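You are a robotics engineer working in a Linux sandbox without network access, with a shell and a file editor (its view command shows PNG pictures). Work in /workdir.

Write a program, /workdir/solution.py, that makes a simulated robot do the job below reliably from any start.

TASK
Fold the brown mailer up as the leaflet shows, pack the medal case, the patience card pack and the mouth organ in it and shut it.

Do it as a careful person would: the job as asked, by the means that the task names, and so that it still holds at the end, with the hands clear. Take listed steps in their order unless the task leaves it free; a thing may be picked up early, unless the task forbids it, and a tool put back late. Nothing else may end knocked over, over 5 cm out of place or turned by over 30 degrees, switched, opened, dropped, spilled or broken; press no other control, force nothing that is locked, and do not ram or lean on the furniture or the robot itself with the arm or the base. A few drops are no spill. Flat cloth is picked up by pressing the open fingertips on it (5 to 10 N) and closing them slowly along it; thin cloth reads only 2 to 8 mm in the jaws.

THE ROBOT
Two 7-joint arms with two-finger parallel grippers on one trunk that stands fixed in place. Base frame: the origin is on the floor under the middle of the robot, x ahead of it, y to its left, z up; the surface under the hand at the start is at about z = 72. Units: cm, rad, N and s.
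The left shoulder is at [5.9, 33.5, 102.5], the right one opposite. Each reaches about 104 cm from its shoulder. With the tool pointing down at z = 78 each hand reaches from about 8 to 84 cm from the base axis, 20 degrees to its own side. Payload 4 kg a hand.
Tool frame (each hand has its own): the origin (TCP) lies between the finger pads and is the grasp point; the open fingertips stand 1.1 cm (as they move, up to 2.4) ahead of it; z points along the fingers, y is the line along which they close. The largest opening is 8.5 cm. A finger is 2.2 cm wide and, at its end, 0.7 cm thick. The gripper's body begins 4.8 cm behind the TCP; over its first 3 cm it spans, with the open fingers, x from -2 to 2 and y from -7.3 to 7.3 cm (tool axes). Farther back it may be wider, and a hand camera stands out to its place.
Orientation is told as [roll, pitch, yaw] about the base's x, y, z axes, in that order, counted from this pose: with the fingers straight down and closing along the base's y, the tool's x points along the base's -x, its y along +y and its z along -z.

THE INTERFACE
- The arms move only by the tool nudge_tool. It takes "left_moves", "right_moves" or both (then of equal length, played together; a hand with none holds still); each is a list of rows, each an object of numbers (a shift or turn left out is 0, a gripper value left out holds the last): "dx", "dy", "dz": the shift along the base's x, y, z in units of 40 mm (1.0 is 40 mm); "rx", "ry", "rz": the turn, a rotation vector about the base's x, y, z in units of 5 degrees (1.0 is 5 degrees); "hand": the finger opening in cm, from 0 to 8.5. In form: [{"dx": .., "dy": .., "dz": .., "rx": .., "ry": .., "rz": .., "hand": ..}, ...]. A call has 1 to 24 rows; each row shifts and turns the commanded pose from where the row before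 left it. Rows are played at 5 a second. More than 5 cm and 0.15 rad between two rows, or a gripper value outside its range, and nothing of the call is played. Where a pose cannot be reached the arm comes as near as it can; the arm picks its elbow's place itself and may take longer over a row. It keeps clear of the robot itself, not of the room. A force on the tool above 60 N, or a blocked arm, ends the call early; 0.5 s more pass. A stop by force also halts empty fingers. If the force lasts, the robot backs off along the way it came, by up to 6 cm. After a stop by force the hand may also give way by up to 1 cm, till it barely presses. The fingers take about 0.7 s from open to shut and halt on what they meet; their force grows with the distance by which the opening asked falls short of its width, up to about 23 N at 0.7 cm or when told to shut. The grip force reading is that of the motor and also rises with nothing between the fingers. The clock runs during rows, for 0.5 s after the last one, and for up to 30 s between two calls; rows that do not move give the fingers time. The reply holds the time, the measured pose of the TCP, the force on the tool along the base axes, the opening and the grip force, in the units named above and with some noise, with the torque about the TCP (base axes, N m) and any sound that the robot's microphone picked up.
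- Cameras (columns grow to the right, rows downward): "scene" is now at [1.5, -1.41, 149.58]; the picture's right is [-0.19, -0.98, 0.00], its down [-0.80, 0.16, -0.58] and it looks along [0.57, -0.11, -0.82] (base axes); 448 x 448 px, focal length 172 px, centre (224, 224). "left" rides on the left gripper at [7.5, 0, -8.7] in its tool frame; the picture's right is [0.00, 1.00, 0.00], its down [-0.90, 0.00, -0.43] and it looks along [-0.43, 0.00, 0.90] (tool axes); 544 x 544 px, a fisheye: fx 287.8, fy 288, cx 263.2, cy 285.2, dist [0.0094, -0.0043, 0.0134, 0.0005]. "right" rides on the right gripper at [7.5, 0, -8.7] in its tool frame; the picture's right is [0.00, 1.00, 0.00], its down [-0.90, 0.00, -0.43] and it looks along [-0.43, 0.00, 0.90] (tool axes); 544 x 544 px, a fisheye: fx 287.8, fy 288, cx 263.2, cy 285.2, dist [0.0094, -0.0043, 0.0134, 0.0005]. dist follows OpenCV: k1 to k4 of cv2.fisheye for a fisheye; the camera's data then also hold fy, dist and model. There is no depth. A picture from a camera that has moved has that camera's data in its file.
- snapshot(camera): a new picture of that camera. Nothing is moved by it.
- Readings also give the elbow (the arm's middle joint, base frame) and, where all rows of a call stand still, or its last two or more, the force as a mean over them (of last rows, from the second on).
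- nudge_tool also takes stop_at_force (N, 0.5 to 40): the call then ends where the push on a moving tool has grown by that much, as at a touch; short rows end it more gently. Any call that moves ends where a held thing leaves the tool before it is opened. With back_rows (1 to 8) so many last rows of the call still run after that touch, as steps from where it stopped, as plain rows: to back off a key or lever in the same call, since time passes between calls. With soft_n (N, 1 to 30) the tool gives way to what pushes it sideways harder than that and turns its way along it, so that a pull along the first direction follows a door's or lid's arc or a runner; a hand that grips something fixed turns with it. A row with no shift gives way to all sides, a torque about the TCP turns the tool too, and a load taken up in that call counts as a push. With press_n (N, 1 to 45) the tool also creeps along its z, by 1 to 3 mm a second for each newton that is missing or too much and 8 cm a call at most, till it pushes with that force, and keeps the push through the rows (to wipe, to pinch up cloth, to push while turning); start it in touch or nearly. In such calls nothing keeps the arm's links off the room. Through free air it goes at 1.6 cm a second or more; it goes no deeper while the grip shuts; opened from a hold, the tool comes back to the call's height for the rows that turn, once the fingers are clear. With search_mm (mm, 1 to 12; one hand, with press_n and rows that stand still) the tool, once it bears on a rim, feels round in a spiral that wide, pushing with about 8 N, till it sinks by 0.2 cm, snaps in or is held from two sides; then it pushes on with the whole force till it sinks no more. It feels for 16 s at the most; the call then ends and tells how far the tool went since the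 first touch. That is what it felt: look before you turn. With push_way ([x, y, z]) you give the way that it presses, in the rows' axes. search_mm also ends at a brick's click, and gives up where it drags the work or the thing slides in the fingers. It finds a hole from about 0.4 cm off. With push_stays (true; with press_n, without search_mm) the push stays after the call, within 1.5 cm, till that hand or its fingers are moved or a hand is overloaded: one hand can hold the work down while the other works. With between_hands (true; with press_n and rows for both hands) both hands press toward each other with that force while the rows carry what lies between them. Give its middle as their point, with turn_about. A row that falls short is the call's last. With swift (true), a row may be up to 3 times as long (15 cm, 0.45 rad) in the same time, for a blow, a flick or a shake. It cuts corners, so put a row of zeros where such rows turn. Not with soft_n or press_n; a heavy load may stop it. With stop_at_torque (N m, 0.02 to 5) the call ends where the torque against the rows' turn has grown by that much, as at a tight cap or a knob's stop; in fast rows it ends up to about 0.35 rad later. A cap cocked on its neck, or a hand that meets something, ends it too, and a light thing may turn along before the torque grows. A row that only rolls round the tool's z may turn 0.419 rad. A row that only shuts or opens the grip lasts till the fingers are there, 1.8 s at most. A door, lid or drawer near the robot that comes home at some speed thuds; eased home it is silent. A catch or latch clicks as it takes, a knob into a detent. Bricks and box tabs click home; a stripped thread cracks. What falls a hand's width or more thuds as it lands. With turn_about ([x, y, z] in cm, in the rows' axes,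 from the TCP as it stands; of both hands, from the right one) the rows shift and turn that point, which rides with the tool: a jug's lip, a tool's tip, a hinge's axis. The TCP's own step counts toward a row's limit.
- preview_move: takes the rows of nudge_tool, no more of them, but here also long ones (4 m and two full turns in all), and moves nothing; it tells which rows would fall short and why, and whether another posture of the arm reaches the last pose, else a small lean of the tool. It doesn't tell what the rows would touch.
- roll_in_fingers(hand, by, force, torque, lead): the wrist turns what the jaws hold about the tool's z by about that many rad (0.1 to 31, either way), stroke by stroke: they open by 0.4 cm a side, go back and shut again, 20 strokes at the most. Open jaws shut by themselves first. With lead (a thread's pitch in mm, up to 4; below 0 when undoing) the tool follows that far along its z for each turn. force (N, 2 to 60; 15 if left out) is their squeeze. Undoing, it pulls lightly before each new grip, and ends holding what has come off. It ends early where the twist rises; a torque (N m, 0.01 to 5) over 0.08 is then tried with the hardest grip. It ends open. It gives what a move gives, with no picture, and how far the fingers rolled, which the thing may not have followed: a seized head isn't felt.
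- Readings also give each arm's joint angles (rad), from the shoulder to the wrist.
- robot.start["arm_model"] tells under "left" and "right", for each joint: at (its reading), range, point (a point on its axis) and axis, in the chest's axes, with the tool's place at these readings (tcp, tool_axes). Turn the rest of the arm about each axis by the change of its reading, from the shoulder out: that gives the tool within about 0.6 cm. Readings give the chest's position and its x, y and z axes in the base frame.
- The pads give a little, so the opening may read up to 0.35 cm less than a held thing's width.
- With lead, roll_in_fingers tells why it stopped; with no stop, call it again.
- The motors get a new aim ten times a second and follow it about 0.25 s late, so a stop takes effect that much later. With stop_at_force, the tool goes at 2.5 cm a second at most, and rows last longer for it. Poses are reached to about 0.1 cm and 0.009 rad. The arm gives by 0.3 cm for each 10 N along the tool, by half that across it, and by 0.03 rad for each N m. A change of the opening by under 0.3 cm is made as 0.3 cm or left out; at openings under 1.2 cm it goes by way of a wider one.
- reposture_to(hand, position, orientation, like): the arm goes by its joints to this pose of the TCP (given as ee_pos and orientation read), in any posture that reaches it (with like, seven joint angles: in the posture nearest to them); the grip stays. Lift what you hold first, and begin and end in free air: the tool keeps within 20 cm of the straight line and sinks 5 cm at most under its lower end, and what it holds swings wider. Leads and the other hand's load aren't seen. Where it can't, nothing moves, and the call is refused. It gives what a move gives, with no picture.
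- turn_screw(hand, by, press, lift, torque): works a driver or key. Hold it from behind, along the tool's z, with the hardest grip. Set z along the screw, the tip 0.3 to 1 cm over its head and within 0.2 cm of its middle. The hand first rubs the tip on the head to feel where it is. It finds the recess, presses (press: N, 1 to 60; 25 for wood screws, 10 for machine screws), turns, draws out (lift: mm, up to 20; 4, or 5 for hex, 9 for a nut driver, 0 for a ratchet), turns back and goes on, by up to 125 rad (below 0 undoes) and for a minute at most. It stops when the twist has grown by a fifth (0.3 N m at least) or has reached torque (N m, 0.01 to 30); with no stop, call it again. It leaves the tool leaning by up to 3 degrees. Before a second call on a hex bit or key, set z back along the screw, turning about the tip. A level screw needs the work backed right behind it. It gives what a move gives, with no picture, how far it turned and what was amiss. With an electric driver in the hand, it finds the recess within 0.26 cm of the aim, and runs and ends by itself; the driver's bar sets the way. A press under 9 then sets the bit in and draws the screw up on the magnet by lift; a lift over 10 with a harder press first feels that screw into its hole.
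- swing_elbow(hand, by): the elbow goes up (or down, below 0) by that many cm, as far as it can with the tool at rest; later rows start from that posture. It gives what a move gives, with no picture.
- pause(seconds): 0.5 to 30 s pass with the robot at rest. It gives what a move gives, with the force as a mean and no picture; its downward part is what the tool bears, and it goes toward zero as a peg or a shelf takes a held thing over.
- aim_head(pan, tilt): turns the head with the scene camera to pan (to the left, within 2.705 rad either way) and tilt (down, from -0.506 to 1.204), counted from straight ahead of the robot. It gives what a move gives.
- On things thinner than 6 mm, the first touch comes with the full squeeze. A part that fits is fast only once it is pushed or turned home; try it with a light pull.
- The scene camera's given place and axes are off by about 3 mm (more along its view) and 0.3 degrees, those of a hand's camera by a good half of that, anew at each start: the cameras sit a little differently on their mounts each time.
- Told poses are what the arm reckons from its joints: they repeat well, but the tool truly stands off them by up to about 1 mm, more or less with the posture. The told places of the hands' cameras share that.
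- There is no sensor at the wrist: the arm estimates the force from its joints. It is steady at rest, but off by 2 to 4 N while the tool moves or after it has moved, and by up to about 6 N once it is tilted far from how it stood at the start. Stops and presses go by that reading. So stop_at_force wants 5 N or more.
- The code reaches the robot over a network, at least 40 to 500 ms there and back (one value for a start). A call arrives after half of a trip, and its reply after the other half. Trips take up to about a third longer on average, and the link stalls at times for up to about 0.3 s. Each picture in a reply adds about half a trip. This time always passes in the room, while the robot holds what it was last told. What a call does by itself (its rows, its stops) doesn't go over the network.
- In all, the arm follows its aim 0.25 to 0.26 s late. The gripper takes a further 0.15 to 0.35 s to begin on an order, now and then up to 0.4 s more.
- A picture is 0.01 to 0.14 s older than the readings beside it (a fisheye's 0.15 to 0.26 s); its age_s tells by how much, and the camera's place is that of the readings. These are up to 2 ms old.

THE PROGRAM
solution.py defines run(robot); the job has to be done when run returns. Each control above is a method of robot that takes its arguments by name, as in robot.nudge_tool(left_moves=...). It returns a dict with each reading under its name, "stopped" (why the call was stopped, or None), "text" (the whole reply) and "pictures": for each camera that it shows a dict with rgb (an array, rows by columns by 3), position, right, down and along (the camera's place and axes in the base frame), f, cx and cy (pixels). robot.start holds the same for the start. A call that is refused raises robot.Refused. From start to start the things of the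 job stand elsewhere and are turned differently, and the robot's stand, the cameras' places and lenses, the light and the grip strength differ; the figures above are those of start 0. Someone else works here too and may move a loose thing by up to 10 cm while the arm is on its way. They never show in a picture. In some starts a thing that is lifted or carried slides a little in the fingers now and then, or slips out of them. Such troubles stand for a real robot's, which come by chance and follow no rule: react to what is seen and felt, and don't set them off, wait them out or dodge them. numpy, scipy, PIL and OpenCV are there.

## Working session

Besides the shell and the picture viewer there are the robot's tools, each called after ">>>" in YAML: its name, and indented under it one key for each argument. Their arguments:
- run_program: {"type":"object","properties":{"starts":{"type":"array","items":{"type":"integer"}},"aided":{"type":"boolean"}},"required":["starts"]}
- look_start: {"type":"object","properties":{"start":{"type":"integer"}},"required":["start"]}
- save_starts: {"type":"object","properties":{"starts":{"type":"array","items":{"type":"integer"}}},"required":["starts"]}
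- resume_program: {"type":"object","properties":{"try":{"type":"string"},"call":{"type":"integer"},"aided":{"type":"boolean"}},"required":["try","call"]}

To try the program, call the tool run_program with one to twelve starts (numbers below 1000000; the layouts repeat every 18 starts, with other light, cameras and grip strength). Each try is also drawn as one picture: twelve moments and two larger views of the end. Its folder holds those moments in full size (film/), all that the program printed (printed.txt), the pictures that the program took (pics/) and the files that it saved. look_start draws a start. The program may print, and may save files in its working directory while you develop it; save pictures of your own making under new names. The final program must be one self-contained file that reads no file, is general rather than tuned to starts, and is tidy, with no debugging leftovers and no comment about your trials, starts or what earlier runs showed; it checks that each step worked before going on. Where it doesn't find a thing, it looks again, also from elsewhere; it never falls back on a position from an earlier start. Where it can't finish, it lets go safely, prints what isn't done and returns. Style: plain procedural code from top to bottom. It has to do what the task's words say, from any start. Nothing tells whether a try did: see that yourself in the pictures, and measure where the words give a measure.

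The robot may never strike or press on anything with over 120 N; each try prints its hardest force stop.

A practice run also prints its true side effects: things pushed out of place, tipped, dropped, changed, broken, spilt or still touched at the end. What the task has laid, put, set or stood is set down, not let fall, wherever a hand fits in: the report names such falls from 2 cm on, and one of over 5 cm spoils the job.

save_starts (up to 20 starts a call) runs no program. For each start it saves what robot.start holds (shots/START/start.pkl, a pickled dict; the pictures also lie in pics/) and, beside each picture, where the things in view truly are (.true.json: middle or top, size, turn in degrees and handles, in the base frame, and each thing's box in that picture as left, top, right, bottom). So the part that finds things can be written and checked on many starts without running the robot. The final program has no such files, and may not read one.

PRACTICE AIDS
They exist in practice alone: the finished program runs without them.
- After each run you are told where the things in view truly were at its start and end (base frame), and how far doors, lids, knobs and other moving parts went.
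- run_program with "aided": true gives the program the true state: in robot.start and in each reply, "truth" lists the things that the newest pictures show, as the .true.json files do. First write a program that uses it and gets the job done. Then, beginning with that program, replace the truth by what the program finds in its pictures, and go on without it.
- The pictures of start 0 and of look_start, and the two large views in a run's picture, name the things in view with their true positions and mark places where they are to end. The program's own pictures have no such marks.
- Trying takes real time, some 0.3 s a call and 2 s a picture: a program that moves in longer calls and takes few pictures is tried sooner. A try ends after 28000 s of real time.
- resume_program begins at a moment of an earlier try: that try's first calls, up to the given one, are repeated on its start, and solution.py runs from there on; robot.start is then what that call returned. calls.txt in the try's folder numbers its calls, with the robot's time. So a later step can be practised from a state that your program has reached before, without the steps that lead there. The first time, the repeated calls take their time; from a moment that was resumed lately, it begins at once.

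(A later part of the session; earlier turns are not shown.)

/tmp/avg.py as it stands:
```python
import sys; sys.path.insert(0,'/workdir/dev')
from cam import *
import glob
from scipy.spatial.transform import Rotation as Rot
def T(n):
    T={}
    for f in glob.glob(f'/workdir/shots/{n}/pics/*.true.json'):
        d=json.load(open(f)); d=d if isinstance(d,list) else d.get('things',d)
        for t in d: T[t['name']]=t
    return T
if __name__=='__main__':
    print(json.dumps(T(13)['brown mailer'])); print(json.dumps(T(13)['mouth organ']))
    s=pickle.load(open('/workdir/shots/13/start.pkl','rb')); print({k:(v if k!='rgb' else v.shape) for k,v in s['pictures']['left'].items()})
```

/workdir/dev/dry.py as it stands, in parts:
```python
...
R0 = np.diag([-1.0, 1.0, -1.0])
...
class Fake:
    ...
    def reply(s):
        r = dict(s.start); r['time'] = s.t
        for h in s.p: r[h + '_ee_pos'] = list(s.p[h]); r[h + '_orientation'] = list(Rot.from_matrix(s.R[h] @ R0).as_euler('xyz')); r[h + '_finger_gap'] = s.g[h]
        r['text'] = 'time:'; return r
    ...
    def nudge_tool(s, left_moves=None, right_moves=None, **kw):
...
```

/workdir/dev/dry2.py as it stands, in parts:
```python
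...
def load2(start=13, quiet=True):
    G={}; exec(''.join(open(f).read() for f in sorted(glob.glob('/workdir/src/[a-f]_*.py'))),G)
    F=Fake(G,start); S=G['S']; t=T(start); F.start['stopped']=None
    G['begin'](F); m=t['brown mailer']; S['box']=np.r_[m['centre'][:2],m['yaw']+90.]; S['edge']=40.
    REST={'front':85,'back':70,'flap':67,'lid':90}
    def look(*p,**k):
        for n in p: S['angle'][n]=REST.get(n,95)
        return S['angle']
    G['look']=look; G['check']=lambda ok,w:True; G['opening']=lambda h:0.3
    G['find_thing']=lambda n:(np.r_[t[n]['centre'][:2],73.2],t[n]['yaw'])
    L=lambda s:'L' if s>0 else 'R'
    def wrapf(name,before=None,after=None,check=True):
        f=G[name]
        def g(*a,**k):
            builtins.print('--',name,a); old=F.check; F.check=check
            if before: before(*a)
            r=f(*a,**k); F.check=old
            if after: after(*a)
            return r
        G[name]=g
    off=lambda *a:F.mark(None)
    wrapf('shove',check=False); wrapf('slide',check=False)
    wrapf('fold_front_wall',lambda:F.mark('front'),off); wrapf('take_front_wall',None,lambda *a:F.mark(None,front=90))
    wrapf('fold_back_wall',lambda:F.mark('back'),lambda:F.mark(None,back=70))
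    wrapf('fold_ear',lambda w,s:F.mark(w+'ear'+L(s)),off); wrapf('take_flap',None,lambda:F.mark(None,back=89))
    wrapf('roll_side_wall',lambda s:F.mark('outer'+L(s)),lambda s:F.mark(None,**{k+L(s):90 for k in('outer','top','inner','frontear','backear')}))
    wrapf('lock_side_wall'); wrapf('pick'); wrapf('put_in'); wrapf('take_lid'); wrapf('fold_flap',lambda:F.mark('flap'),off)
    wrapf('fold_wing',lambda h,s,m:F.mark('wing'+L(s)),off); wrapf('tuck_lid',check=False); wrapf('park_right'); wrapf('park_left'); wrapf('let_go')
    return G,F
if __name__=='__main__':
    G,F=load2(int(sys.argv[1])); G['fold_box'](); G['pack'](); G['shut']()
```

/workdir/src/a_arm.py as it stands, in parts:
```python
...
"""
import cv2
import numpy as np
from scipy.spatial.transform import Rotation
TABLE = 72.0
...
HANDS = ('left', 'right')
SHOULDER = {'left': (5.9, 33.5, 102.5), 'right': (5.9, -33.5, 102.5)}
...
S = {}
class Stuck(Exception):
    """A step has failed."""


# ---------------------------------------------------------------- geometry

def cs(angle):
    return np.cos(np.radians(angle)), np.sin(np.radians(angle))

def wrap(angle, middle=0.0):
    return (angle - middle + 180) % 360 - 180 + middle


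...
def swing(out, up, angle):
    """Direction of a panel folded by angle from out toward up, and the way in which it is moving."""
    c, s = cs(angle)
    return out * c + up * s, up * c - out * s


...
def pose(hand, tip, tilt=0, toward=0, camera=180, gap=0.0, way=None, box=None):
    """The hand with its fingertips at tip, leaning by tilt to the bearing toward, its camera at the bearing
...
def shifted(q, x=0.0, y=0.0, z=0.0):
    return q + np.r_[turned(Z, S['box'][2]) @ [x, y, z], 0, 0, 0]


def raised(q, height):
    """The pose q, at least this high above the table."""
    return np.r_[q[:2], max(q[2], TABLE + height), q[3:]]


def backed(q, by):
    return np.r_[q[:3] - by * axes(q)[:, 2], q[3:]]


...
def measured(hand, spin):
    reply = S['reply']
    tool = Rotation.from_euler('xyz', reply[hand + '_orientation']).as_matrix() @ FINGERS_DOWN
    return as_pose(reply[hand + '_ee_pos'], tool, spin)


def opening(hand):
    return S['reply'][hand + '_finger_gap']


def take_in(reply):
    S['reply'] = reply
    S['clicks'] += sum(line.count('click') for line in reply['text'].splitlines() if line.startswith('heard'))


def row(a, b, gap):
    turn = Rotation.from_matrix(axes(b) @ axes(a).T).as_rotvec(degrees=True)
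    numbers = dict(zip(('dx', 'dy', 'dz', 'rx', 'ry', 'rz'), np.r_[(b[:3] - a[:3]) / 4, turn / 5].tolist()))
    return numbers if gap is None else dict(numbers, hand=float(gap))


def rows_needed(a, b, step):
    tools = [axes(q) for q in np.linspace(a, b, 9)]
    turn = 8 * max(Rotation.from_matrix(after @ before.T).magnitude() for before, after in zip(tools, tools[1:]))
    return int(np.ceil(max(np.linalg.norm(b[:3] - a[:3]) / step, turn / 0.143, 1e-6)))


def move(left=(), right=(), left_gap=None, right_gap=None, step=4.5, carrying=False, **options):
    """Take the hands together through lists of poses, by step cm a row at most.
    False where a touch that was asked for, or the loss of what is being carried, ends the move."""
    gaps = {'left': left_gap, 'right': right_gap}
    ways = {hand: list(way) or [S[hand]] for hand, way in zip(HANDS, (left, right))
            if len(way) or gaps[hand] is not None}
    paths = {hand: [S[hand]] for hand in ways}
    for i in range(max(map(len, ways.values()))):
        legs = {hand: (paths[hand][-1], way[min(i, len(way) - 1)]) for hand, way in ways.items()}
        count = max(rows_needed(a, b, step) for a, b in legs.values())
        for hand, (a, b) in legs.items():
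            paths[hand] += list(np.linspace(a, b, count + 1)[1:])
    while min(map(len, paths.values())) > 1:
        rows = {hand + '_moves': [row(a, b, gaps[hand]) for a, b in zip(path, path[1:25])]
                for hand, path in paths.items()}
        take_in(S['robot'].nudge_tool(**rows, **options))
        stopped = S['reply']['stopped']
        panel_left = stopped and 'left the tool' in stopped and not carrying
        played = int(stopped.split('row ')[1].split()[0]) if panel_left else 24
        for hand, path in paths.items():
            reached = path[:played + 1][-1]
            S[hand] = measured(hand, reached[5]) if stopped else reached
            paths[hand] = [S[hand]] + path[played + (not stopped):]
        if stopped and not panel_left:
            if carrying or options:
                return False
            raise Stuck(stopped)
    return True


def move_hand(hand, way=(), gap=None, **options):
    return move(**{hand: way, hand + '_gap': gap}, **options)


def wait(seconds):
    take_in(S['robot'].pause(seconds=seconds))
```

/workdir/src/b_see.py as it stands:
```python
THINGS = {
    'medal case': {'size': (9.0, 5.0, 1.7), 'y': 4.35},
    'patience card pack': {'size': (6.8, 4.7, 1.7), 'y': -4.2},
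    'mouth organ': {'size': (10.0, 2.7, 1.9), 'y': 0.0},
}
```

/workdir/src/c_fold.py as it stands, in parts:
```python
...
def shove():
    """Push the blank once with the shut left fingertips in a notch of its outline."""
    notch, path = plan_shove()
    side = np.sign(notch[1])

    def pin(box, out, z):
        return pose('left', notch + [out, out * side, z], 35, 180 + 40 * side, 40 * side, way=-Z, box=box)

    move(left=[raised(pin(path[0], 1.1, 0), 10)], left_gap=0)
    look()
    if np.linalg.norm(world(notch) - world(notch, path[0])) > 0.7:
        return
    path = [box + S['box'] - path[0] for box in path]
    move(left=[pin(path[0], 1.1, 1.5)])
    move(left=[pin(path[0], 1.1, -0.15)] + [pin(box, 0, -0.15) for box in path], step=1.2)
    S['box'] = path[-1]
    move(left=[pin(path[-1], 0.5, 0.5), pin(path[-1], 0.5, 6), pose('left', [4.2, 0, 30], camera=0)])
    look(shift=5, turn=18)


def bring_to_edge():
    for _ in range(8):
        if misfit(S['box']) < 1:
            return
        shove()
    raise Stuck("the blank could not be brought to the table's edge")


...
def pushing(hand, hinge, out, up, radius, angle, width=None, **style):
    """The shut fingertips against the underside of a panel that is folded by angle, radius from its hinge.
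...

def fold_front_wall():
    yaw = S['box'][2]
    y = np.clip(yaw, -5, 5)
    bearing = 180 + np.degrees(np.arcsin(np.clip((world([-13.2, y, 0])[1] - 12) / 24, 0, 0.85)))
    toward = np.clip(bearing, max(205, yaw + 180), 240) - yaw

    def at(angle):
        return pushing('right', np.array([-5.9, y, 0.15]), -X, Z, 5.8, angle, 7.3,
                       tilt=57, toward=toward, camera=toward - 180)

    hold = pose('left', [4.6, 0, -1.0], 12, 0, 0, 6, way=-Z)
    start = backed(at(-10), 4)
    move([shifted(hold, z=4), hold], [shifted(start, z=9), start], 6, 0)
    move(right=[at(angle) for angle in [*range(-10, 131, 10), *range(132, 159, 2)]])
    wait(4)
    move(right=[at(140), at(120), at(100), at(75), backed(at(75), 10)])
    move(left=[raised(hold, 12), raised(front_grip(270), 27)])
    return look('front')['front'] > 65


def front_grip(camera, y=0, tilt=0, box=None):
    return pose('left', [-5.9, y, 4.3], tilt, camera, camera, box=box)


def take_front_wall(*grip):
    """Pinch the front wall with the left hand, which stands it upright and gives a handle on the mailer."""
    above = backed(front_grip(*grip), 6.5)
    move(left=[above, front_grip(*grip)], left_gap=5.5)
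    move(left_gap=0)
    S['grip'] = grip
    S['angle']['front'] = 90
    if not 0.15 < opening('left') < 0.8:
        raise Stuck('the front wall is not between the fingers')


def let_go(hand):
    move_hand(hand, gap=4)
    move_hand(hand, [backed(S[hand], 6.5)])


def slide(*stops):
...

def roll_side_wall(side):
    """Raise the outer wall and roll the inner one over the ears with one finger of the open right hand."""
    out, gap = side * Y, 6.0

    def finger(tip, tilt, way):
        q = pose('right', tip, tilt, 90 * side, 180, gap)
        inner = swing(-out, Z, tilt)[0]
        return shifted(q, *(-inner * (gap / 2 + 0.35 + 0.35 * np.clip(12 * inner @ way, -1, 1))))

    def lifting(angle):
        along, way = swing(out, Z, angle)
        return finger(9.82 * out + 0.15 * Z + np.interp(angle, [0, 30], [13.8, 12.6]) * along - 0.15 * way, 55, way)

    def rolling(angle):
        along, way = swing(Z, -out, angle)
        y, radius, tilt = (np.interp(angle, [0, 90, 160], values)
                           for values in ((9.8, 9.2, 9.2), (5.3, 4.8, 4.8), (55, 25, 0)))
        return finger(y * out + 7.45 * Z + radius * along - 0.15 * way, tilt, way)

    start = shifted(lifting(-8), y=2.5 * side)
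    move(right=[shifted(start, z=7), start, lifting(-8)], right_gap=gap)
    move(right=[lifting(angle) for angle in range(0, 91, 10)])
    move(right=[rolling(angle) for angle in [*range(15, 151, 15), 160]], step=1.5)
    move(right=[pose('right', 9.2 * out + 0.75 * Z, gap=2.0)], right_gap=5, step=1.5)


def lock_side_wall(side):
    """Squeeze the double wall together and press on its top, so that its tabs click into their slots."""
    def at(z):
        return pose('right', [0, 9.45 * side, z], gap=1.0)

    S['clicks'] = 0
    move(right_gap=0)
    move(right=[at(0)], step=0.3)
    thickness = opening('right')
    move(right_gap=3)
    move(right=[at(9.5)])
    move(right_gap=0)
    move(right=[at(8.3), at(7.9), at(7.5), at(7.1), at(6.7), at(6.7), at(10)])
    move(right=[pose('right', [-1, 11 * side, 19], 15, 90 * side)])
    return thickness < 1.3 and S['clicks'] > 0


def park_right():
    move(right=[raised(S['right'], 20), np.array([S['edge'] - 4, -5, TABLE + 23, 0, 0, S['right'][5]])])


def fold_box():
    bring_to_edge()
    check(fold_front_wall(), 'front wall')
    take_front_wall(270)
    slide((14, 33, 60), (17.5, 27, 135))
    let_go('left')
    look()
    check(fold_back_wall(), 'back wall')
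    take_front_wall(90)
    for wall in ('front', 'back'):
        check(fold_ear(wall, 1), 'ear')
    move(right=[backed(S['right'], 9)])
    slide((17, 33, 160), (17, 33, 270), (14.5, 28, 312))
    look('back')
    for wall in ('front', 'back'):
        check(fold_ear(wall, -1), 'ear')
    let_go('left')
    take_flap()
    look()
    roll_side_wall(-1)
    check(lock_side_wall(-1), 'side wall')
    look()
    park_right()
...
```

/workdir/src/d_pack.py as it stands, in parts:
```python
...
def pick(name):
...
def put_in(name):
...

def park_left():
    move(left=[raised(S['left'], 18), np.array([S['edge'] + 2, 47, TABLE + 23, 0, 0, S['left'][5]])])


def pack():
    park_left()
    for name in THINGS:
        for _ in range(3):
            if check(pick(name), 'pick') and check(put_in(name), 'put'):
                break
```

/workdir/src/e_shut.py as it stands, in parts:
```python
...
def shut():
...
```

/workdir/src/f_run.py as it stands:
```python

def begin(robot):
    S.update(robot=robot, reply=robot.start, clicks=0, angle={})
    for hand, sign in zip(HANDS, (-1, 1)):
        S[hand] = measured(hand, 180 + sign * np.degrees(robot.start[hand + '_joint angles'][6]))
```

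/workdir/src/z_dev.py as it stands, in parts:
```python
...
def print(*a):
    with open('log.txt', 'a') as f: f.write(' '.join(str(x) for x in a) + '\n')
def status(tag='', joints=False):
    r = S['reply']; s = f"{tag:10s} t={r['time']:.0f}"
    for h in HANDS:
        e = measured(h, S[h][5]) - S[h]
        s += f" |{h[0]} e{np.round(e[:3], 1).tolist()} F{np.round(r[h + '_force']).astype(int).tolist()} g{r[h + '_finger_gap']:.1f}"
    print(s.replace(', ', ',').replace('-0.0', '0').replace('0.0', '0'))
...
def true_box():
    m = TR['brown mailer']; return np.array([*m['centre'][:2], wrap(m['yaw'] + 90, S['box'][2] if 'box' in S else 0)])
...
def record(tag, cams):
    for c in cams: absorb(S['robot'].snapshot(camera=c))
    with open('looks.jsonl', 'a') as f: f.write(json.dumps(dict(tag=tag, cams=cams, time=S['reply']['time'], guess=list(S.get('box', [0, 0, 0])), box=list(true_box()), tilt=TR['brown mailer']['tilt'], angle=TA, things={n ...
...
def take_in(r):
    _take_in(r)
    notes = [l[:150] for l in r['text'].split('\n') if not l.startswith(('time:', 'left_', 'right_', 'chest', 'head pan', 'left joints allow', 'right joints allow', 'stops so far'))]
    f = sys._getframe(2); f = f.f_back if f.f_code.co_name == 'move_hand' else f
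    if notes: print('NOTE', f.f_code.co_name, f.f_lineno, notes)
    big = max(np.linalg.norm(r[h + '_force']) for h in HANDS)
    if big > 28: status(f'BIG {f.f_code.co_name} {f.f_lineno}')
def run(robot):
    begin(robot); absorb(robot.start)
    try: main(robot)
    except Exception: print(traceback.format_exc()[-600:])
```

View /workdir/pics/s.png

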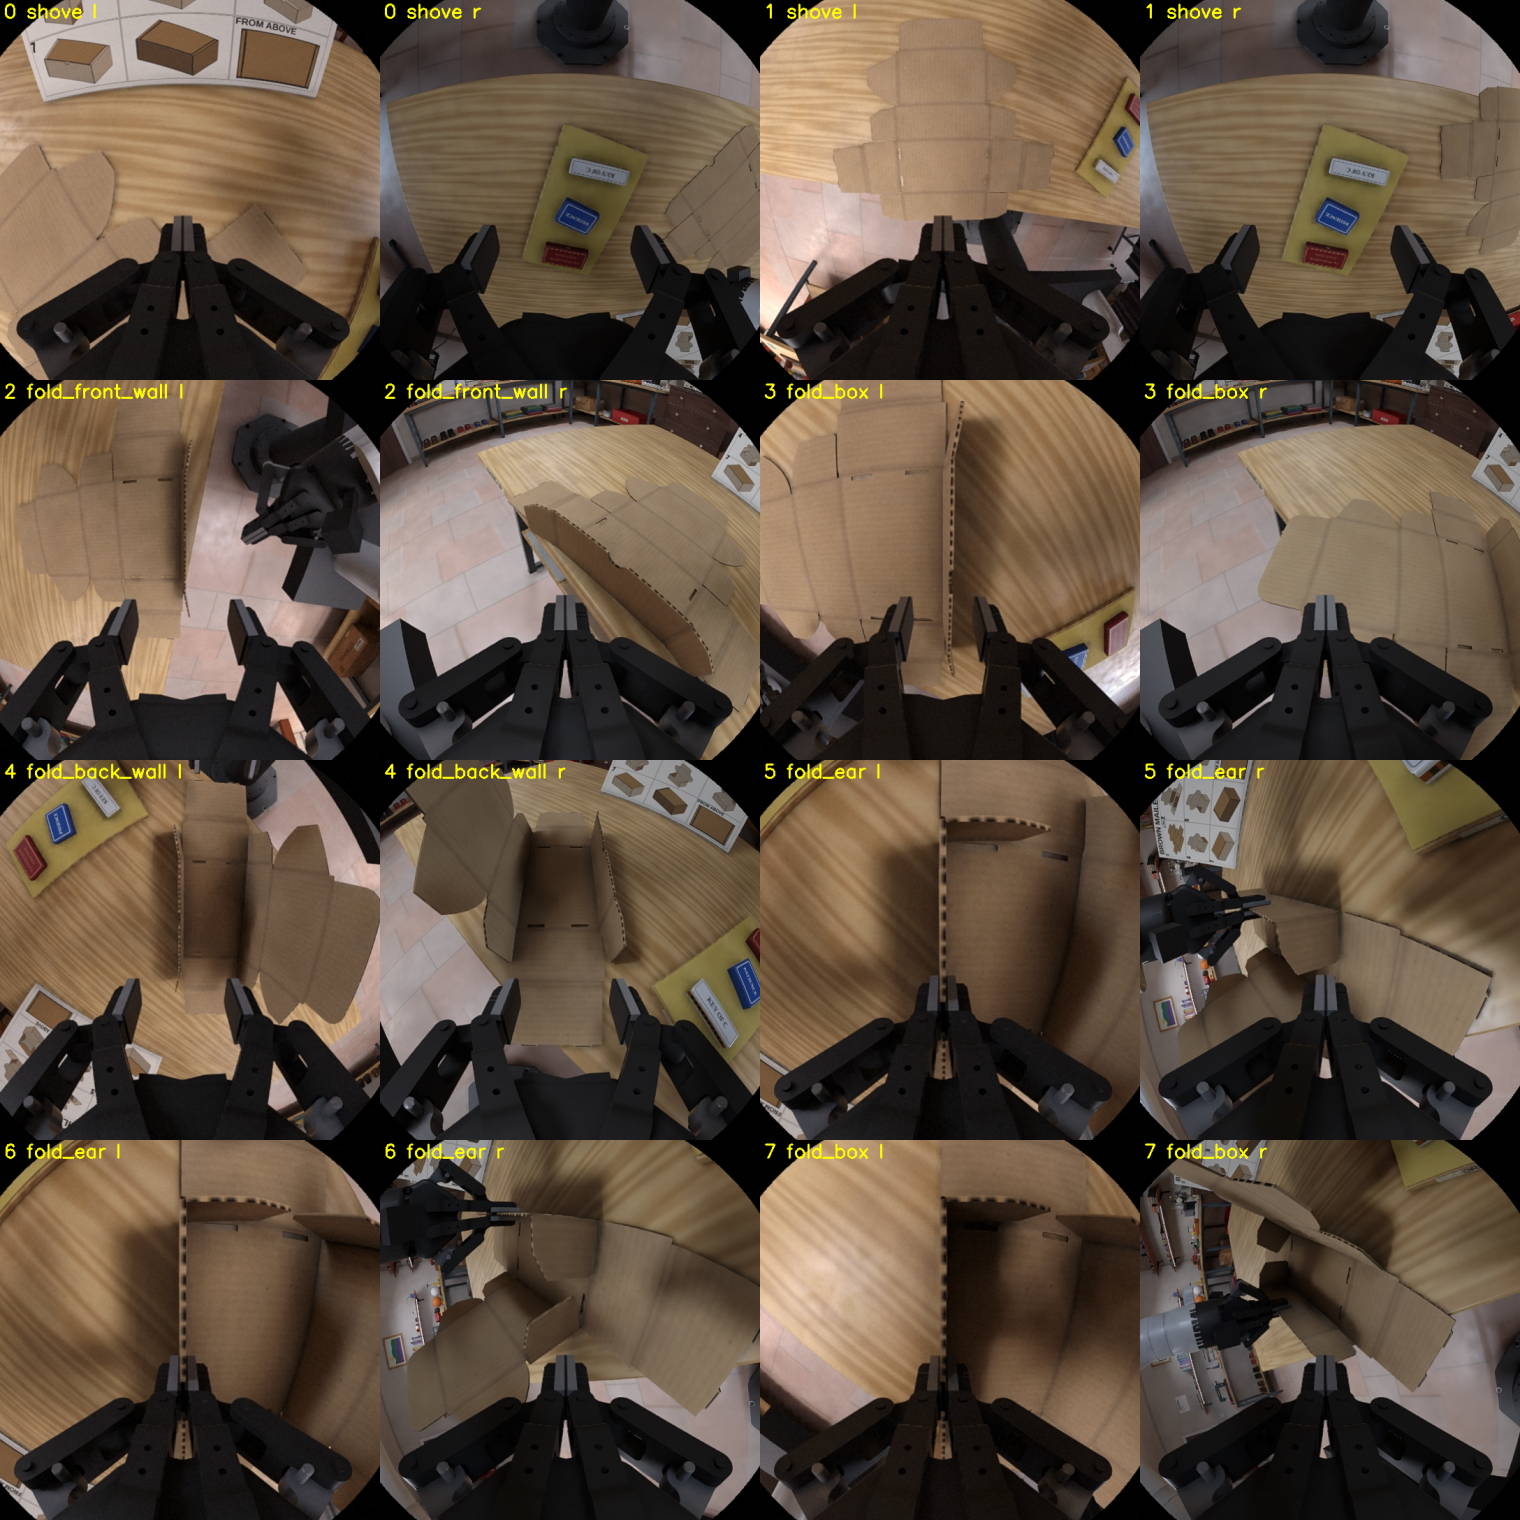

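```bash
cd /workdir/src; python3 - <<'E'
s=open('a_arm.py').read()
a=s.index('def move(left'); b=s.index('def move_hand')
s=s[:a]+'''def in_rows(ways, step):
    """The hands' ways from where they stand, cut into equally many rows."""
    paths = {hand: [S[hand]] for hand in ways}
    for i in range(max(map(len, ways.values()))):
        legs = {hand: (paths[hand][-1], way[min(i, len(way) - 1)]) for hand, way in ways.items()}
        count = max(rows_needed(a, b, step) for a, b in legs.values())
        for hand, (a, b) in legs.items():
            paths[hand] += list(np.linspace(a, b, count + 1)[1:])
    return paths


def move(left=(), right=(), left_gap=None, right_gap=None, step=4.5, carrying=False, **options):
    """Take the hands together through lists of poses, by step cm a row at most.
    False where a touch that was asked for, or the loss of what is being carried, ends the move."""
    gaps = {'left': left_gap, 'right': right_gap}
    ways = {hand: list(way) or [S[hand]] for hand, way in zip(HANDS, (left, right))
            if len(way) or gaps[hand] is not None}
    for _ in range(8):
        paths = in_rows(ways, step)
        rows = {hand + '_moves': [row(a, b, gaps[hand]) for a, b in zip(path, path[1:25])]
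                for hand, path in paths.items()}
        take_in(S['robot'].nudge_tool(**rows, **options))
        stopped = S['reply']['stopped'] or ''
        short = re.search(r'out of reach\\D*(\\d+)', S['reply']['text'])
        panel_left = not carrying and re.search(r'row (\\d+).*left the tool', stopped)
        played = int(short[1]) if short else int(panel_left[1]) - 1 if panel_left else 24
        for hand, path in paths.items():
            reached = path[:played + 1][-1]
            S[hand] = measured(hand, reached[5]) if stopped or short else reached
            ways[hand] = path[played + 1:]
        if stopped and not panel_left:
            if carrying or options:
                return False
            raise Stuck(stopped)
        if not any(ways.values()):
            return True
    raise Stuck('a pose is out of reach')


def park(hand, spin, place=None):
    """Put the hand upright out of the way, or at place, with the elbow up and a little outward."""
    side = 1 if hand == 'right' else -1
    q = np.r_[place or (S['edge'], 15 - 33 * side, TABLE + 26), 0, 0, spin]
    bearing = np.arctan2(q[1] - SHOULDER[hand][1], q[0] - SHOULDER[hand][0])
    like = [side * bearing - 0.4, 0.6, -0.6, 1.5, 0.3, 1.2, side * (np.radians(spin - 180) - bearing)]
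    take_in(S['robot'].reposture_to(hand=hand, position=q[:3].tolist(), like=like,
                                    orientation=[0.0, 0.0, float(np.radians(wrap(spin)))]))
    S[hand] = measured(hand, spin)


'''+s[b:]
s=s.replace("import cv2\n","import re\n\nimport cv2\n")
s=s.replace('''    """A step has failed."""
''','''    """A step has failed."""


def require(condition, trouble):
    if not condition:
        raise Stuck(trouble)
''')
open('a_arm.py','w').write(s)

s=open('c_fold.py').read()
a=s.index("    move(left=[raised(pin(path[0], 1.1, 0), 10)]"); b=s.index("    move(left=[pin(path[0], 1.1, -0.15)]")
s=s[:a]+"    move(left=[pin(path[0], 1.1, 8), pin(path[0], 1.1, 1.5)], left_gap=0)\n"+s[b:]
s=s.replace("pose('left', [4.2, 0, 30], camera=0)])\n    look(shift=5, turn=18)","pose('left', [3, 0, 30], camera=0)], left_gap=6)\n    look()")
s=s.replace("""    move(left=[pin(path[-1], 0.5, 0.5), pin(path[-1], 0.5, 6), pose('left', [3, 0, 30], camera=0)], left_gap=6)
""","""    move(left=[pin(path[-1], 0.5, 0.5), pin(path[-1], 0.5, 4)])
    move(left=[pose('left', [3, 0, 30], camera=0)], left_gap=6)
""")
a=s.index("def fold_front_wall")
s=s[:a]+'''def fold_front_wall():
    bring_to_edge()
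    yaw = S['box'][2]
    y, toward = np.clip(yaw, -5, 5), np.interp(S['box'][1], [18, 32], [222, 238]) - yaw

    def at(angle):
        return pushing('right', np.array([-5.9, y, 0.15]), -X, Z, 5.8, angle, 7.3,
                       tilt=57, toward=toward, camera=toward - 180)

    hold = pose('left', [4.6, 0, -0.8], 12, 0, 0, 6, way=-Z)
    start = backed(at(-10), 4)
    move([shifted(hold, z=8), shifted(hold, z=2)], [shifted(start, z=9), start], 6, 0)
    move(left=[hold], step=0.7)
    move(right=[at(angle) for angle in [*range(-10, 131, 10), *range(132, 159, 2)]])
    wait(4)
    move(right=[at(140), at(120), at(100), at(75), backed(at(75), 13)])
    move(left=[raised(hold, 12), raised(front_grip(270), 27)])
    require(look('front')['front'] > 65, 'the front wall does not stand')


def front_grip(camera, y=0, tilt=0, box=None):
    return pose('left', [-5.9, y, 4.3], tilt, camera, camera, box=box)


def pinch(hand, what):
    move_hand(hand, gap=0)
    require(0.15 < opening(hand) < 0.8, f'the {what} is not between the fingers')


def let_go(hand):
    S['grip'] = None
    move_hand(hand, gap=4)
    move_hand(hand, [backed(S[hand], 6.5)])


def take_front_wall(*grip):
    """Pinch the front wall with the left hand, which stands it upright and gives a handle on the mailer."""
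    if S['grip'] == grip:
        return
    above = backed(front_grip(*grip), 6.5)
    if np.linalg.norm(S['left'][:2] - above[:2]) > 3:
        move(left=[raised(S['left'], 29), raised(above, 29)], left_gap=5.5)
        look('back')
    move(left=[backed(front_grip(*grip), 6.5), front_grip(*grip)], left_gap=5.5)
    pinch('left', 'front wall')
    S['grip'], S['angle']['front'] = grip, 90


def slide(grip, x, y, yaw):
    """Slide the mailer by its front wall to a place whose x counts from the table's edge. It turns the way that
    the wrist allows, and makes wide turns farther left, clear of the things on the right."""
    take_front_wall(*grip)
    start, end = S['box'], np.array([S['edge'] + x, y, yaw])
    turn = front_grip(*grip, box=end)[5] - S['left'][5]
    end[2] = start[2] + turn
    stops = [start, end]
    if abs(turn) > 60:
        stops[1:1] = [np.array([S['edge'] + 17, 33, start[2] + share * turn]) for share in (0.18, 0.75)]
    way = [S['left']]
    for a, b in zip(stops, stops[1:]):
        for box in np.linspace(a, b, int(abs(b[2] - a[2]) / 20) + 2)[1:]:
            q = front_grip(*grip, box=box)
            way.append(np.r_[q[:5], wrap(q[5], way[-1][5])])
    move(left=way[1:], step=3)
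    S['box'] = np.array([S['edge'] + x, y, yaw])
    require(opening('left') > 0.15, 'the front wall has slipped from the fingers')


def fold_back_wall():
    def at(angle):
        return pushing('left', np.array([5.9, 5.0, 0.15]), X, Z, 23.3, angle, 25.3, tilt=50, toward=0, camera=180)

    slide((270,), 17.5, 27, 135)
    let_go('left')
    look()
    hold = pose('right', [-1, 16.4, -0.8], 48, 90, 270, 6, way=-Z)
    start = backed(at(-4), 4.5)
    move([shifted(start, z=12), start], [shifted(hold, z=11), shifted(hold, z=2)], 0, 6)
    move(right=[hold], step=0.7)
    move(left=[at(angle) for angle in np.linspace(-4, 141, 21)])
    wait(4)
    move(left=[at(angle) for angle in np.linspace(131, 70, 7)] + [backed(at(70), 5)])
    move(right=[shifted(hold, z=7), backed(shifted(hold, z=7), 7)])
    move(left=[raised(S['left'], 29), raised(front_grip(90), 29)], left_gap=5.5)
    require(look('back')['back'] > 55, 'the back wall does not stand')


SIDE_PLACE = {1: (14, 28, 135), -1: (14.5, 28, 312)}


def fold_ear(wall, side):
    slide((90,), *((17.5, 27, 135) if side > 0 else SIDE_PLACE[side]))
    end = 1 if wall == 'back' else -1
    up, inward = swing(end * X, Z, S['angle'][wall])
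    hinge = np.array([5.9 * end, 9.48 * side, 0.15]) + 3.3 * up

    def at(angle):
        skew = side * np.interp(angle, [0, 90], [0, 13]) * (end > 0)
        return pushing('right', hinge, side * Y, inward, 3.9, angle, 5.3,
                       tilt=55, toward=90 * side + skew, camera=180 + skew)

    first = -24 if end > 0 else -42
    move(right=[backed(at(first), 5.5), at(first)], right_gap=0)
    move(right=[at(angle) for angle in np.linspace(first, 150, 13)[1:]])
    wait(4)
    move(right=[at(120), at(90), backed(at(80), 7)] + [backed(at(80), 16)] * (end > 0 and side > 0))
    ear = f'{wall} ear {side}'
    require(look('back', ear)[ear] > 65, 'an ear has not stayed in')


def take_flap():
    """Stand the back wall upright by holding the tuck flap with the left hand."""
    def at(angle, radius, tilt):
        return pose('left', np.array([5.9, 3, 0.15]) + radius * swing(X, Z, angle)[0], tilt, 90, 90)

    let_go('left')
    start = at(S['angle']['back'], 21.5, 0)
    move(left=[raised(S['left'], 29), shifted(start, z=5.5), start], left_gap=8.5)
    move(left=[at((S['angle']['back'] + 90) / 2, 22.3, 6), at(90, 22.3, 12)], left_gap=4)
    pinch('left', 'flap')
    S['angle']['back'] = 90


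'''+s[s.index("def roll_side_wall"):s.index("def lock_side_wall")]+'''def lock_side_wall(side):
    """Squeeze the double wall together and press on its top, so that its tabs click into their slots."""
    def at(z):
        return pose('right', [0, 9.45 * side, z], gap=1.0)

    S['clicks'] = 0
    move(right_gap=0)
    move(right=[at(0)], step=0.3)
    thickness = opening('right')
    move(right_gap=3)
    move(right=[at(9.5)])
    move(right_gap=0)
    move(right=[at(z) for z in (8.3, 7.9, 7.5, 7.1, 6.7, 6.7, 10)])
    move(right=[pose('right', [-1, 11 * side, 19], 15, 90 * side)])
    return thickness < 1.3 and S['clicks'] > 0


def leave_mailer(hand, spin):
    """Take the hand from the mailer to its own side."""
    side = 1 if hand == 'right' else -1
    move_hand(hand, [raised(S[hand], 20), np.array([S['edge'], 15 - 33 * side, TABLE + 26, 0, 0, S[hand][5]])])
    park(hand, spin)


def fold_side_wall(side):
    slide((270, -3, 10) if side > 0 else (90,), *SIDE_PLACE[side])
    if side < 0:
        take_flap()
    look()
    roll_side_wall(side)
    locked = lock_side_wall(side)
    look()
    leave_mailer('right', 135 if side < 0 else 180)
    if side < 0:
        let_go('left')
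    require(locked, 'a side wall has not clicked home')


def stand_for_packing():
    slide((270, -3, 10), 9, 20, 0)
    let_go('left')
    move(left=[raised(S['left'], 24)])
    look('back')
    leave_mailer('left', 270)

'''
open('c_fold.py','w').write(s)

s=open('d_pack.py').read()
a=s.index("def park_left")
s=s[:a]+'''def pack(name):
    require(pick(name), f'the {name} is not between the fingers')
    require(put_in(name), f'the {name} has slipped from the fingers')

'''
open('d_pack.py','w').write(s)

s=open('e_shut.py').read()
s=s.replace("""    move(left_gap=0)
    if not 0.15 < opening('left') < 0.8:
        raise Stuck('the lid is not between the fingers')
""","    pinch('left', 'lid')\n")
s=s.replace("    park_right()\n","    leave_mailer('right', 90)\n")
open('e_shut.py','w').write(s)
s=open('f_run.py').read()
s=s.replace("clicks=0, angle={}","clicks=0, grip=None, angle={'back': 0}")
s+='''
def fold_box():
    park('right', 235)
    park('left', wrap(S['box'][2] + 180, 170), (S['box'][0], S['box'][1], TABLE + 31))
    look()
    fold_front_wall()
    fold_back_wall()
    for side in (1, -1):
        for wall in ('front', 'back'):
            fold_ear(wall, side)
    for side in (-1, 1):
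        fold_side_wall(side)
    stand_for_packing()

'''
open('f_run.py','w').write(s)
s=open('z_dev.py').read()
s=s.replace("def run(robot):","""def require(ok, trouble):
    if not ok: status('FAILED ' + trouble)
    if not ok and not any(k in trouble for k in ('ear', 'click')): raise Stuck(trouble)
_park = park
def park(hand, *a):
    t = S['reply']['time']; j = S['reply'][hand + '_joint angles']; _park(hand, *a)
    print(f"  park {hand} {S['reply']['time'] - t:.1f}s {np.round(j, 1).tolist()} -> {np.round(S['reply'][hand + '_joint angles'], 1).tolist()}".replace(', ', ','))
def run(robot):""")
s=s.replace("if big > 28:","if big > 33:").replace("if notes: print(","if notes and 'left the tool' not in notes[0] or notes and 'put' in f.f_code.co_name: print(")
open('z_dev.py','w').write(s)
E
cd ..; python3 - <<'E'
s=open('dev/dry2.py').read()
s=s.replace("wrapf('park_right'); wrapf('park_left'); ","wrapf('leave_mailer'); ").replace("G['pack']();","[G['pack'](n) for n in G['THINGS']];").replace("G['opening']=lambda h:0.3","G['opening']=lambda h:0.3; G['holds']=lambda n:True; G['require']=lambda *a:0")
s=s.replace("    L=lambda s:","""    def rep(hand,position,orientation,like):
        F.p[hand]=np.array(position); F.R[hand]=Rot.from_euler('xyz',orientation).as_matrix()@R0; F.t+=3; return F.reply()
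    F.reposture_to=rep
    L=lambda s:""")
s=s.replace("wrapf('slide',check=False)","wrapf('slide',check=False); wrapf('bring_to_edge',check=False)")
open('dev/dry2.py','w').write(s)
E
for n in 14 10; do python3 dev/dry2.py $n | cut -c1-170 | grep -E "hands|!|table|Error|131|line" ; done;  ./mk <<'E'
S['edge'] = 40.0; S['box'] = true_box()
fold_box()
for n in THINGS: pack(n)
shut(); wait(2); look(); record('end', ['scene'])
E
```

```text
  8 t=32 n=24 r:53-59 angle=-148.0@23 r:front/elbow=-0.0@1 r:front/pivot=0.09@1 r:front/knuckle=0.56@1 hands smallbox/elbow=1.95@23 finger,elbow,pad
  9 t=34 n=5 r:59-59 angle=-158.0@4 hands smallbox/elbow=1.94@0 pad
 67 t=191 n=11 r:24-42! angle=0.0@0 l:front/pivot=0.52@0 l:front/finger=0.55@10 l:front/pad=-0.0@10 l:front/knuckle=0.43@10 
131 t=337 n=9 r:46-52  
 11 t=36 n=24 r:47-52 angle=-148.0@23 r:front/elbow=-0.0@1 r:front/palm=0.57@0 r:front/pivot=0.52@2 hands smallbox/elbow=1.42@22 finger,elbow,pad
 12 t=38 n=5 r:52-52 angle=-158.0@4 hands smallbox/elbow=1.46@0 pad
 13 t=44 n=7 r:36-52 angle=-140.0@0 hands smallbox/elbow=1.61@0 finger,pad
 41 t=131 n=1 l:45-45  
 70 t=194 n=11 r:24-42! angle=0.0@0 l:front/finger=0.55@10 l:front/pivot=0.52@0 l:front/knuckle=0.43@10 l:front/pad=-0.0@10 
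131 t=334 n=4 l:45-51 angle=-124.32@0 r:front/finger=0.55@3 r:front/pivot=0.36@3 r:front/knuckle=0.25@3 r:front/pad=-0.0@3 pad
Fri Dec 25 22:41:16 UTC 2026
```

```bash
cd /workdir; python3 - <<'E'
s=open('src/c_fold.py').read()
s=s.replace("""    def lifting(angle):
        along, way = swing(out, Z, angle)
        return finger(9.82 * out + 0.15 * Z + np.interp(angle, [0, 30], [13.8, 12.6]) * along - 0.15 * way, 55, way)
""","""    def lifting(angle, tilt=55):
        along, way = swing(out, Z, angle)
        return finger(9.82 * out + 0.15 * Z + np.interp(angle, [0, 30], [13.8, 12.6]) * along - 0.15 * way, tilt, way)
""")
s=s.replace("""    start = shifted(lifting(-8), y=2.5 * side)
    move(right=[shifted(start, z=7), start, lifting(-8)], right_gap=gap)
""","""    move(right=[shifted(lifting(-8, 42), 0, 2.5 * side, 9), shifted(lifting(-8, 52), y=2.5 * side), lifting(-8)],
         right_gap=gap)
""")
open('src/c_fold.py','w').write(s)
E
python3 dev/dry2.py 14 | cut -c1-330 | grep -A1 -E "roll_side" | sed 's/l:[a-z]*\/[a-z]*=[-0-9.@]* //g';  ./mk <<'E'
S['edge'] = 40.0; S['box'] = true_box()
fold_box()
for n in THINGS: pack(n)
shut(); wait(2); look(); record('end', ['scene'])
E
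```

```text
-- roll_side_wall (-1,)
 48 t=148 n=7 r:29-35 angle=-44.01@0 finger,pad
--
-- roll_side_wall (1,)
 67 t=191 n=12 r:28-43 angle=0.0@0 
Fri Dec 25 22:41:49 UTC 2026
```

>>> run_program:
  starts: [7,10,9]
  aided: true

```text
start 7: the program ran to its end; ended at 47 s after 20 calls; force stops 0; side effects: none; picture: runs/042_start7/film.png
truly, at the start (base frame, cm): brown mailer middle [57.0, 35.9, 72.1], turned -101.0 degrees; medal case middle [65.7, -0.3, 74.0], turned 3.0 degrees; brown mailer inside top [57.4, 35.9, 72.3], turned -101.0 degrees; patience card pack middle [66.5, -10.1, 74.0], turned -11.0 degrees; mouth organ middle [65.9, -19.6, 74.1], turned 5.0 degrees; brown mailer front wall middle [47.7, 37.7, 72.1], turned to 0.0 degrees (shut 90.0, open 0.0); brown mailer left front ear middle [50.0, 49.6, 72.1], turned to -0.0 degrees (shut 90.0, open 0.0); brown mailer left outer wall middle [59.5, 49.2, 72.1], turned to -0.0 degrees (shut 90.0, open 0.0); brown mailer back wall middle [66.4, 34.2, 72.1], turned to -0.0 degrees (shut 90.0, open 0.0); brown mailer left wall top middle [60.2, 53.1, 72.1], turned to 0.0 degrees (shut 90.0, open 0.0); brown mailer right front ear middle [45.5, 25.7, 72.1], turned to -0.0 degrees (shut 90.0, open 0.0); brown mailer left back ear middle [68.5, 46.2, 72.1], turned to 0.0 degrees (shut 90.0, open 0.0); brown mailer right outer wall middle [54.6, 22.7, 72.1], turned to -0.0 degrees (shut 90.0, open 0.0); brown mailer left inner wall middle [60.9, 57.0, 72.1], turned to 0.0 degrees (shut 90.0, open 0.0); brown mailer right back ear middle [64.1, 22.3, 72.1], turned to 0.0 degrees (shut 90.0, open 0.0); brown mailer right wall top middle [53.8, 18.8, 72.1], turned to 0.0 degrees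 (shut 90.0, open 0.0)
truly, at the end (base frame, cm): brown mailer middle [49.0, 33.5, 72.1], turned -94.0 degrees; medal case middle [65.7, -0.3, 74.0], turned 3.0 degrees; brown mailer inside top [49.4, 33.5, 72.3], turned -94.0 degrees; patience card pack middle [66.5, -10.1, 74.0], turned -11.0 degrees; brown mailer right front ear middle [38.6, 22.1, 72.2], turned to 0.1 degrees (shut 90.0, open 0.0); brown mailer right wall top middle [47.6, 16.1, 72.2], turned to -0.0 degrees (shut 90.0, open 0.0); brown mailer right outer wall middle [47.9, 20.1, 72.2], turned to 0.1 degrees (shut 90.0, open 0.0); brown mailer right inner wall middle [47.3, 12.2, 72.2], turned to 0.0 degrees (shut 90.0, open 0.0); brown mailer front wall middle [39.5, 34.3, 72.2], turned to 1.1 degrees (shut 90.0, open 0.0); brown mailer right back ear middle [57.4, 20.7, 72.2], turned to 0.7 degrees (shut 90.0, open 0.0); brown mailer left front ear middle [40.5, 46.4, 72.2], turned to 0.7 degrees (shut 90.0, open 0.0); brown mailer left outer wall middle [50.0, 47.0, 72.2], turned to 0.0 degrees (shut 90.0, open 0.0); brown mailer back wall middle [58.5, 32.8, 72.2], turned to 0.0 degrees (shut 90.0, open 0.0); brown mailer left wall top middle [50.3, 50.9, 72.2], turned to -0.0 degrees (shut 90.0, open 0.0); brown mailer left back ear middle [59.3, 44.9, 72.2], turned to 0.1 degrees (shut 90.0, open 0.0); brown mailer left inner wall middle [50.6, 54.9, 72.2], turned to -0.0 degrees (shut 90.0, open 0.0)
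truly, parts that move: brown mailer front wall turns from 90 (shut) to 0 (open) degrees: 0 at the start, -5 to 1.1 on the way, 1.1 at the end; brown mailer left front ear turns from 90 (shut) to 0 (open) degrees: -0 at the start, -0 to 0.7 on the way, 0.7 at the end; brown mailer left outer wall turns from 90 (shut) to 0 (open) degrees: -0 at the start, -0.4 to -0 on the way, 0 at the end; brown mailer back wall turns from 90 (shut) to 0 (open) degrees: -0 at the start, -1.3 to 0.6 on the way, 0 at the end; brown mailer left wall top turns from 90 (shut) to 0 (open) degrees: 0 at the start, 0 to 0 on the way, -0 at the end; brown mailer right front ear turns from 90 (shut) to 0 (open) degrees: -0 at the start, -0 to 0.1 on the way, 0.1 at the end; brown mailer left back ear turns from 90 (shut) to 0 (open) degrees: 0 at the start, 0 to 0.1 on the way, 0.1 at the end; brown mailer right outer wall turns from 90 (shut) to 0 (open) degrees: -0 at the start, -0.2 to 0.4 on the way, 0.1 at the end

start 10: the program ran to its end; ended at 440 s after 220 calls; force stops 0; side effects: none; picture: runs/042_start10/film.png
truly, at the start (base frame, cm): brown mailer middle [57.8, 9.6, 72.1], turned -71.0 degrees; medal case middle [61.2, -31.9, 74.0], turned 115.0 degrees; brown mailer inside top [58.2, 9.7, 72.3], turned -71.0 degrees; patience card pack middle [70.0, -27.6, 74.0], turned 101.0 degrees; mouth organ middle [79.1, -24.7, 74.1], turned 117.0 degrees; brown mailer left outer wall middle [53.5, 22.3, 72.1], turned to -0.0 degrees (shut 90.0, open 0.0); yellow job board middle [70.2, -28.1, 72.6], turned 111.0 degrees; brown mailer left front ear middle [45.0, 18.0, 72.1], turned to -0.0 degrees (shut 90.0, open 0.0); brown mailer front wall middle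 [48.8, 6.5, 72.1], turned to 0.0 degrees (shut 90.0, open 0.0); brown mailer left wall top middle [52.2, 26.1, 72.1], turned to 0.0 degrees (shut 90.0, open 0.0); brown mailer left back ear middle [62.8, 24.1, 72.1], turned to 0.0 degrees (shut 90.0, open 0.0); brown mailer back wall middle [66.9, 12.6, 72.1], turned to -0.0 degrees (shut 90.0, open 0.0); brown mailer left inner wall middle [50.9, 29.8, 72.1], turned to 0.0 degrees (shut 90.0, open 0.0); brown mailer right front ear middle [52.9, -5.0, 72.1], turned to -0.0 degrees (shut 90.0, open 0.0); brown mailer right outer wall middle [62.2, -3.2, 72.1], turned to -0.0 degrees (shut 90.0, open 0.0); brown mailer right inner wall middle [64.8, -10.7, 72.1], turned to 0.0 degrees (shut 90.0, open 0.0)
truly, at the end (base frame, cm): brown mailer lid middle [48.3, 20.1, 79.3], turned to 91.0 degrees (shut 90.0, open 0.0); brown mailer right wall top middle [48.2, 10.6, 79.5], turned to 80.3 degrees (shut 90.0, open 0.0); brown mailer left wall top middle [48.3, 29.6, 79.5], turned to 80.8 degrees (shut 90.0, open 0.0); brown mailer tuck flap middle [42.6, 20.1, 75.8], turned to 88.6 degrees (shut 90.0, open 0.0); brown mailer front wall middle [42.3, 20.1, 75.8], turned to 89.4 degrees (shut 90.0, open 0.0); brown mailer back wall middle [54.1, 20.1, 75.8], turned to 90.5 degrees (shut 90.0, open 0.0); brown mailer right inner wall middle [48.2, 11.0, 76.0], turned to 99.1 degrees (shut 90.0, open 0.0); brown mailer left inner wall middle [48.3, 29.3, 76.0], turned to 98.6 degrees (shut 90.0, open 0.0); brown mailer right outer wall middle [48.2, 10.3, 75.8], turned to 89.7 degrees (shut 90.0, open 0.0); brown mailer left outer wall middle [48.3, 30.0, 75.8], turned to 89.7 degrees (shut 90.0, open 0.0); yellow job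 board middle [70.2, -28.1, 72.6], turned 111.0 degrees
truly, parts that move: brown mailer left outer wall turns from 90 (shut) to 0 (open) degrees: -0 at the start, -0.1 to 90 on the way, 89.7 at the end; brown mailer left front ear turns from 90 (shut) to 0 (open) degrees: -0 at the start, -23.1 to 148 on the way, 89.5 at the end; brown mailer front wall turns from 90 (shut) to 0 (open) degrees: 0 at the start, 0 to 145.1 on the way, 89.4 at the end; brown mailer left wall top turns from 90 (shut) to 0 (open) degrees: 0 at the start, 0 to 98.2 on the way, 80.8 at the end; brown mailer left back ear turns from 90 (shut) to 0 (open) degrees: 0 at the start, -0.4 to 145.7 on the way, 89.5 at the end; brown mailer back wall turns from 90 (shut) to 0 (open) degrees: -0 at the start, -0 to 134.4 on the way, 90.5 at the end; brown mailer left inner wall turns from 90 (shut) to 0 (open) degrees: 0 at the start, 0 to 107.9 on the way, 98.6 at the end; brown mailer right front ear turns from 90 (shut) to 0 (open) degrees: -0 at the start, -23.1 to 150.9 on the way, 89.5 at the end

start 9: the program ran to its end; ended at 416 s after 207 calls; force stops 1, the hardest at 62 N; side effects: post box lid is still touched; post box flap is still touched; picture: runs/042_start9/film.png
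truly, at the start (base frame, cm): brown mailer middle [56.6, 16.0, 72.1], turned -105.0 degrees; medal case middle [61.2, -18.1, 74.0], turned 77.0 degrees; brown mailer inside top [57.0, 15.9, 72.3], turned -105.0 degrees; patience card pack middle [70.9, -20.2, 74.0], turned 63.0 degrees; mouth organ middle [79.8, -23.5, 74.1], turned 79.0 degrees; brown mailer front wall middle [47.4, 18.4, 72.1], turned to 0.0 degrees (shut 90.0, open 0.0); brown mailer left front ear middle [50.6, 30.1, 72.1], turned to -0.0 degrees (shut 90.0, open 0.0); brown mailer left outer wall middle [60.0, 29.0, 72.1], turned to -0.0 degrees (shut 90.0, open 0.0); brown mailer left wall top middle [61.1, 32.9, 72.1], turned to 0.0 degrees (shut 90.0, open 0.0); brown mailer right front ear middle [44.4, 6.6, 72.1], turned to -0.0 degrees (shut 90.0, open 0.0); brown mailer left inner wall middle [62.1, 36.7, 72.1], turned to 0.0 degrees (shut 90.0, open 0.0); brown mailer back wall middle [65.8, 13.5, 72.1], turned to -0.0 degrees (shut 90.0, open 0.0); brown mailer right inner wall middle [51.1, -4.7, 72.1], turned to 0.0 degrees (shut 90.0, open 0.0); brown mailer left back ear middle [68.8, 25.3, 72.1], turned to 0.0 degrees (shut 90.0, open 0.0); brown mailer right outer wall middle [53.1, 2.9, 72.1], turned to -0.0 degrees (shut 90.0, open 0.0); yellow job board middle [70.7, -20.7, 72.6], turned 73.0 degrees
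truly, at the end (base frame, cm): brown mailer middle [48.7, 20.0, 72.1], turned -90.0 degrees; medal case middle [49.0, 24.4, 73.1], turned 0.0 degrees; mouth organ middle [49.1, 19.9, 73.2], turned 1.0 degrees; brown mailer tuck flap middle [43.9, 19.9, 81.7], turned to 109.6 degrees (shut 90.0, open 0.0); brown mailer lid middle [49.5, 20.0, 82.2], turned to 60.3 degrees (shut 90.0, open 0.0); brown mailer front wall middle [42.7, 19.9, 75.8], turned to 89.2 degrees (shut 90.0, open 0.0); brown mailer right lid wing middle [48.2, 11.6, 79.9], turned to 96.5 degrees (shut 90.0, open 0.0); brown mailer left lid wing middle [48.1, 28.4, 79.9], turned to 95.1 degrees (shut 90.0, open 0.0); brown mailer right wall top middle [48.7, 10.4, 79.5], turned to 81.5 degrees (shut 90.0, open 0.0); brown mailer left wall top middle [48.7, 29.5, 79.5], turned to 81.4 degrees (shut 90.0, open 0.0); brown mailer right inner wall middle [48.7, 10.8, 76.0], turned to 97.9 degrees (shut 90.0, open 0.0); brown mailer left inner wall middle [48.7, 29.1, 76.0], turned to 97.9 degrees (shut 90.0, open 0.0); brown mailer right outer wall middle [48.7, 10.1, 75.8], turned to 89.7 degrees (shut 90.0, open 0.0); brown mailer left outer wall middle [48.7, 29.8, 75.8], turned to 89.7 degrees (shut 90.0, open 0.0); yellow job board middle [70.7, -20.7, 72.6], turned 73.0 degrees
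truly, parts that move: brown mailer front wall turns from 90 (shut) to 0 (open) degrees: 0 at the start, 0 to 147 on the way, 89.2 at the end; brown mailer left front ear turns from 90 (shut) to 0 (open) degrees: -0 at the start, -27.9 to 148 on the way, 89.5 at the end; brown mailer left outer wall turns from 90 (shut) to 0 (open) degrees: -0 at the start, -0.1 to 90 on the way, 89.7 at the end; brown mailer left wall top turns from 90 (shut) to 0 (open) degrees: 0 at the start, 0 to 98.2 on the way, 81.4 at the end; brown mailer right front ear turns from 90 (shut) to 0 (open) degrees: -0 at the start, -27.9 to 148.9 on the way, 89.5 at the end; brown mailer left inner wall turns from 90 (shut) to 0 (open) degrees: 0 at the start, 0 to 109.4 on the way, 97.9 at the end; brown mailer back wall turns from 90 (shut) to 0 (open) degrees: -0 at the start, -0 to 134.5 on the way, 90.7 at the end; brown mailer right inner wall turns from 90 (shut) to 0 (open) degrees: 0 at the start, 0 to 109.8 on the way, 97.9 at the end
```

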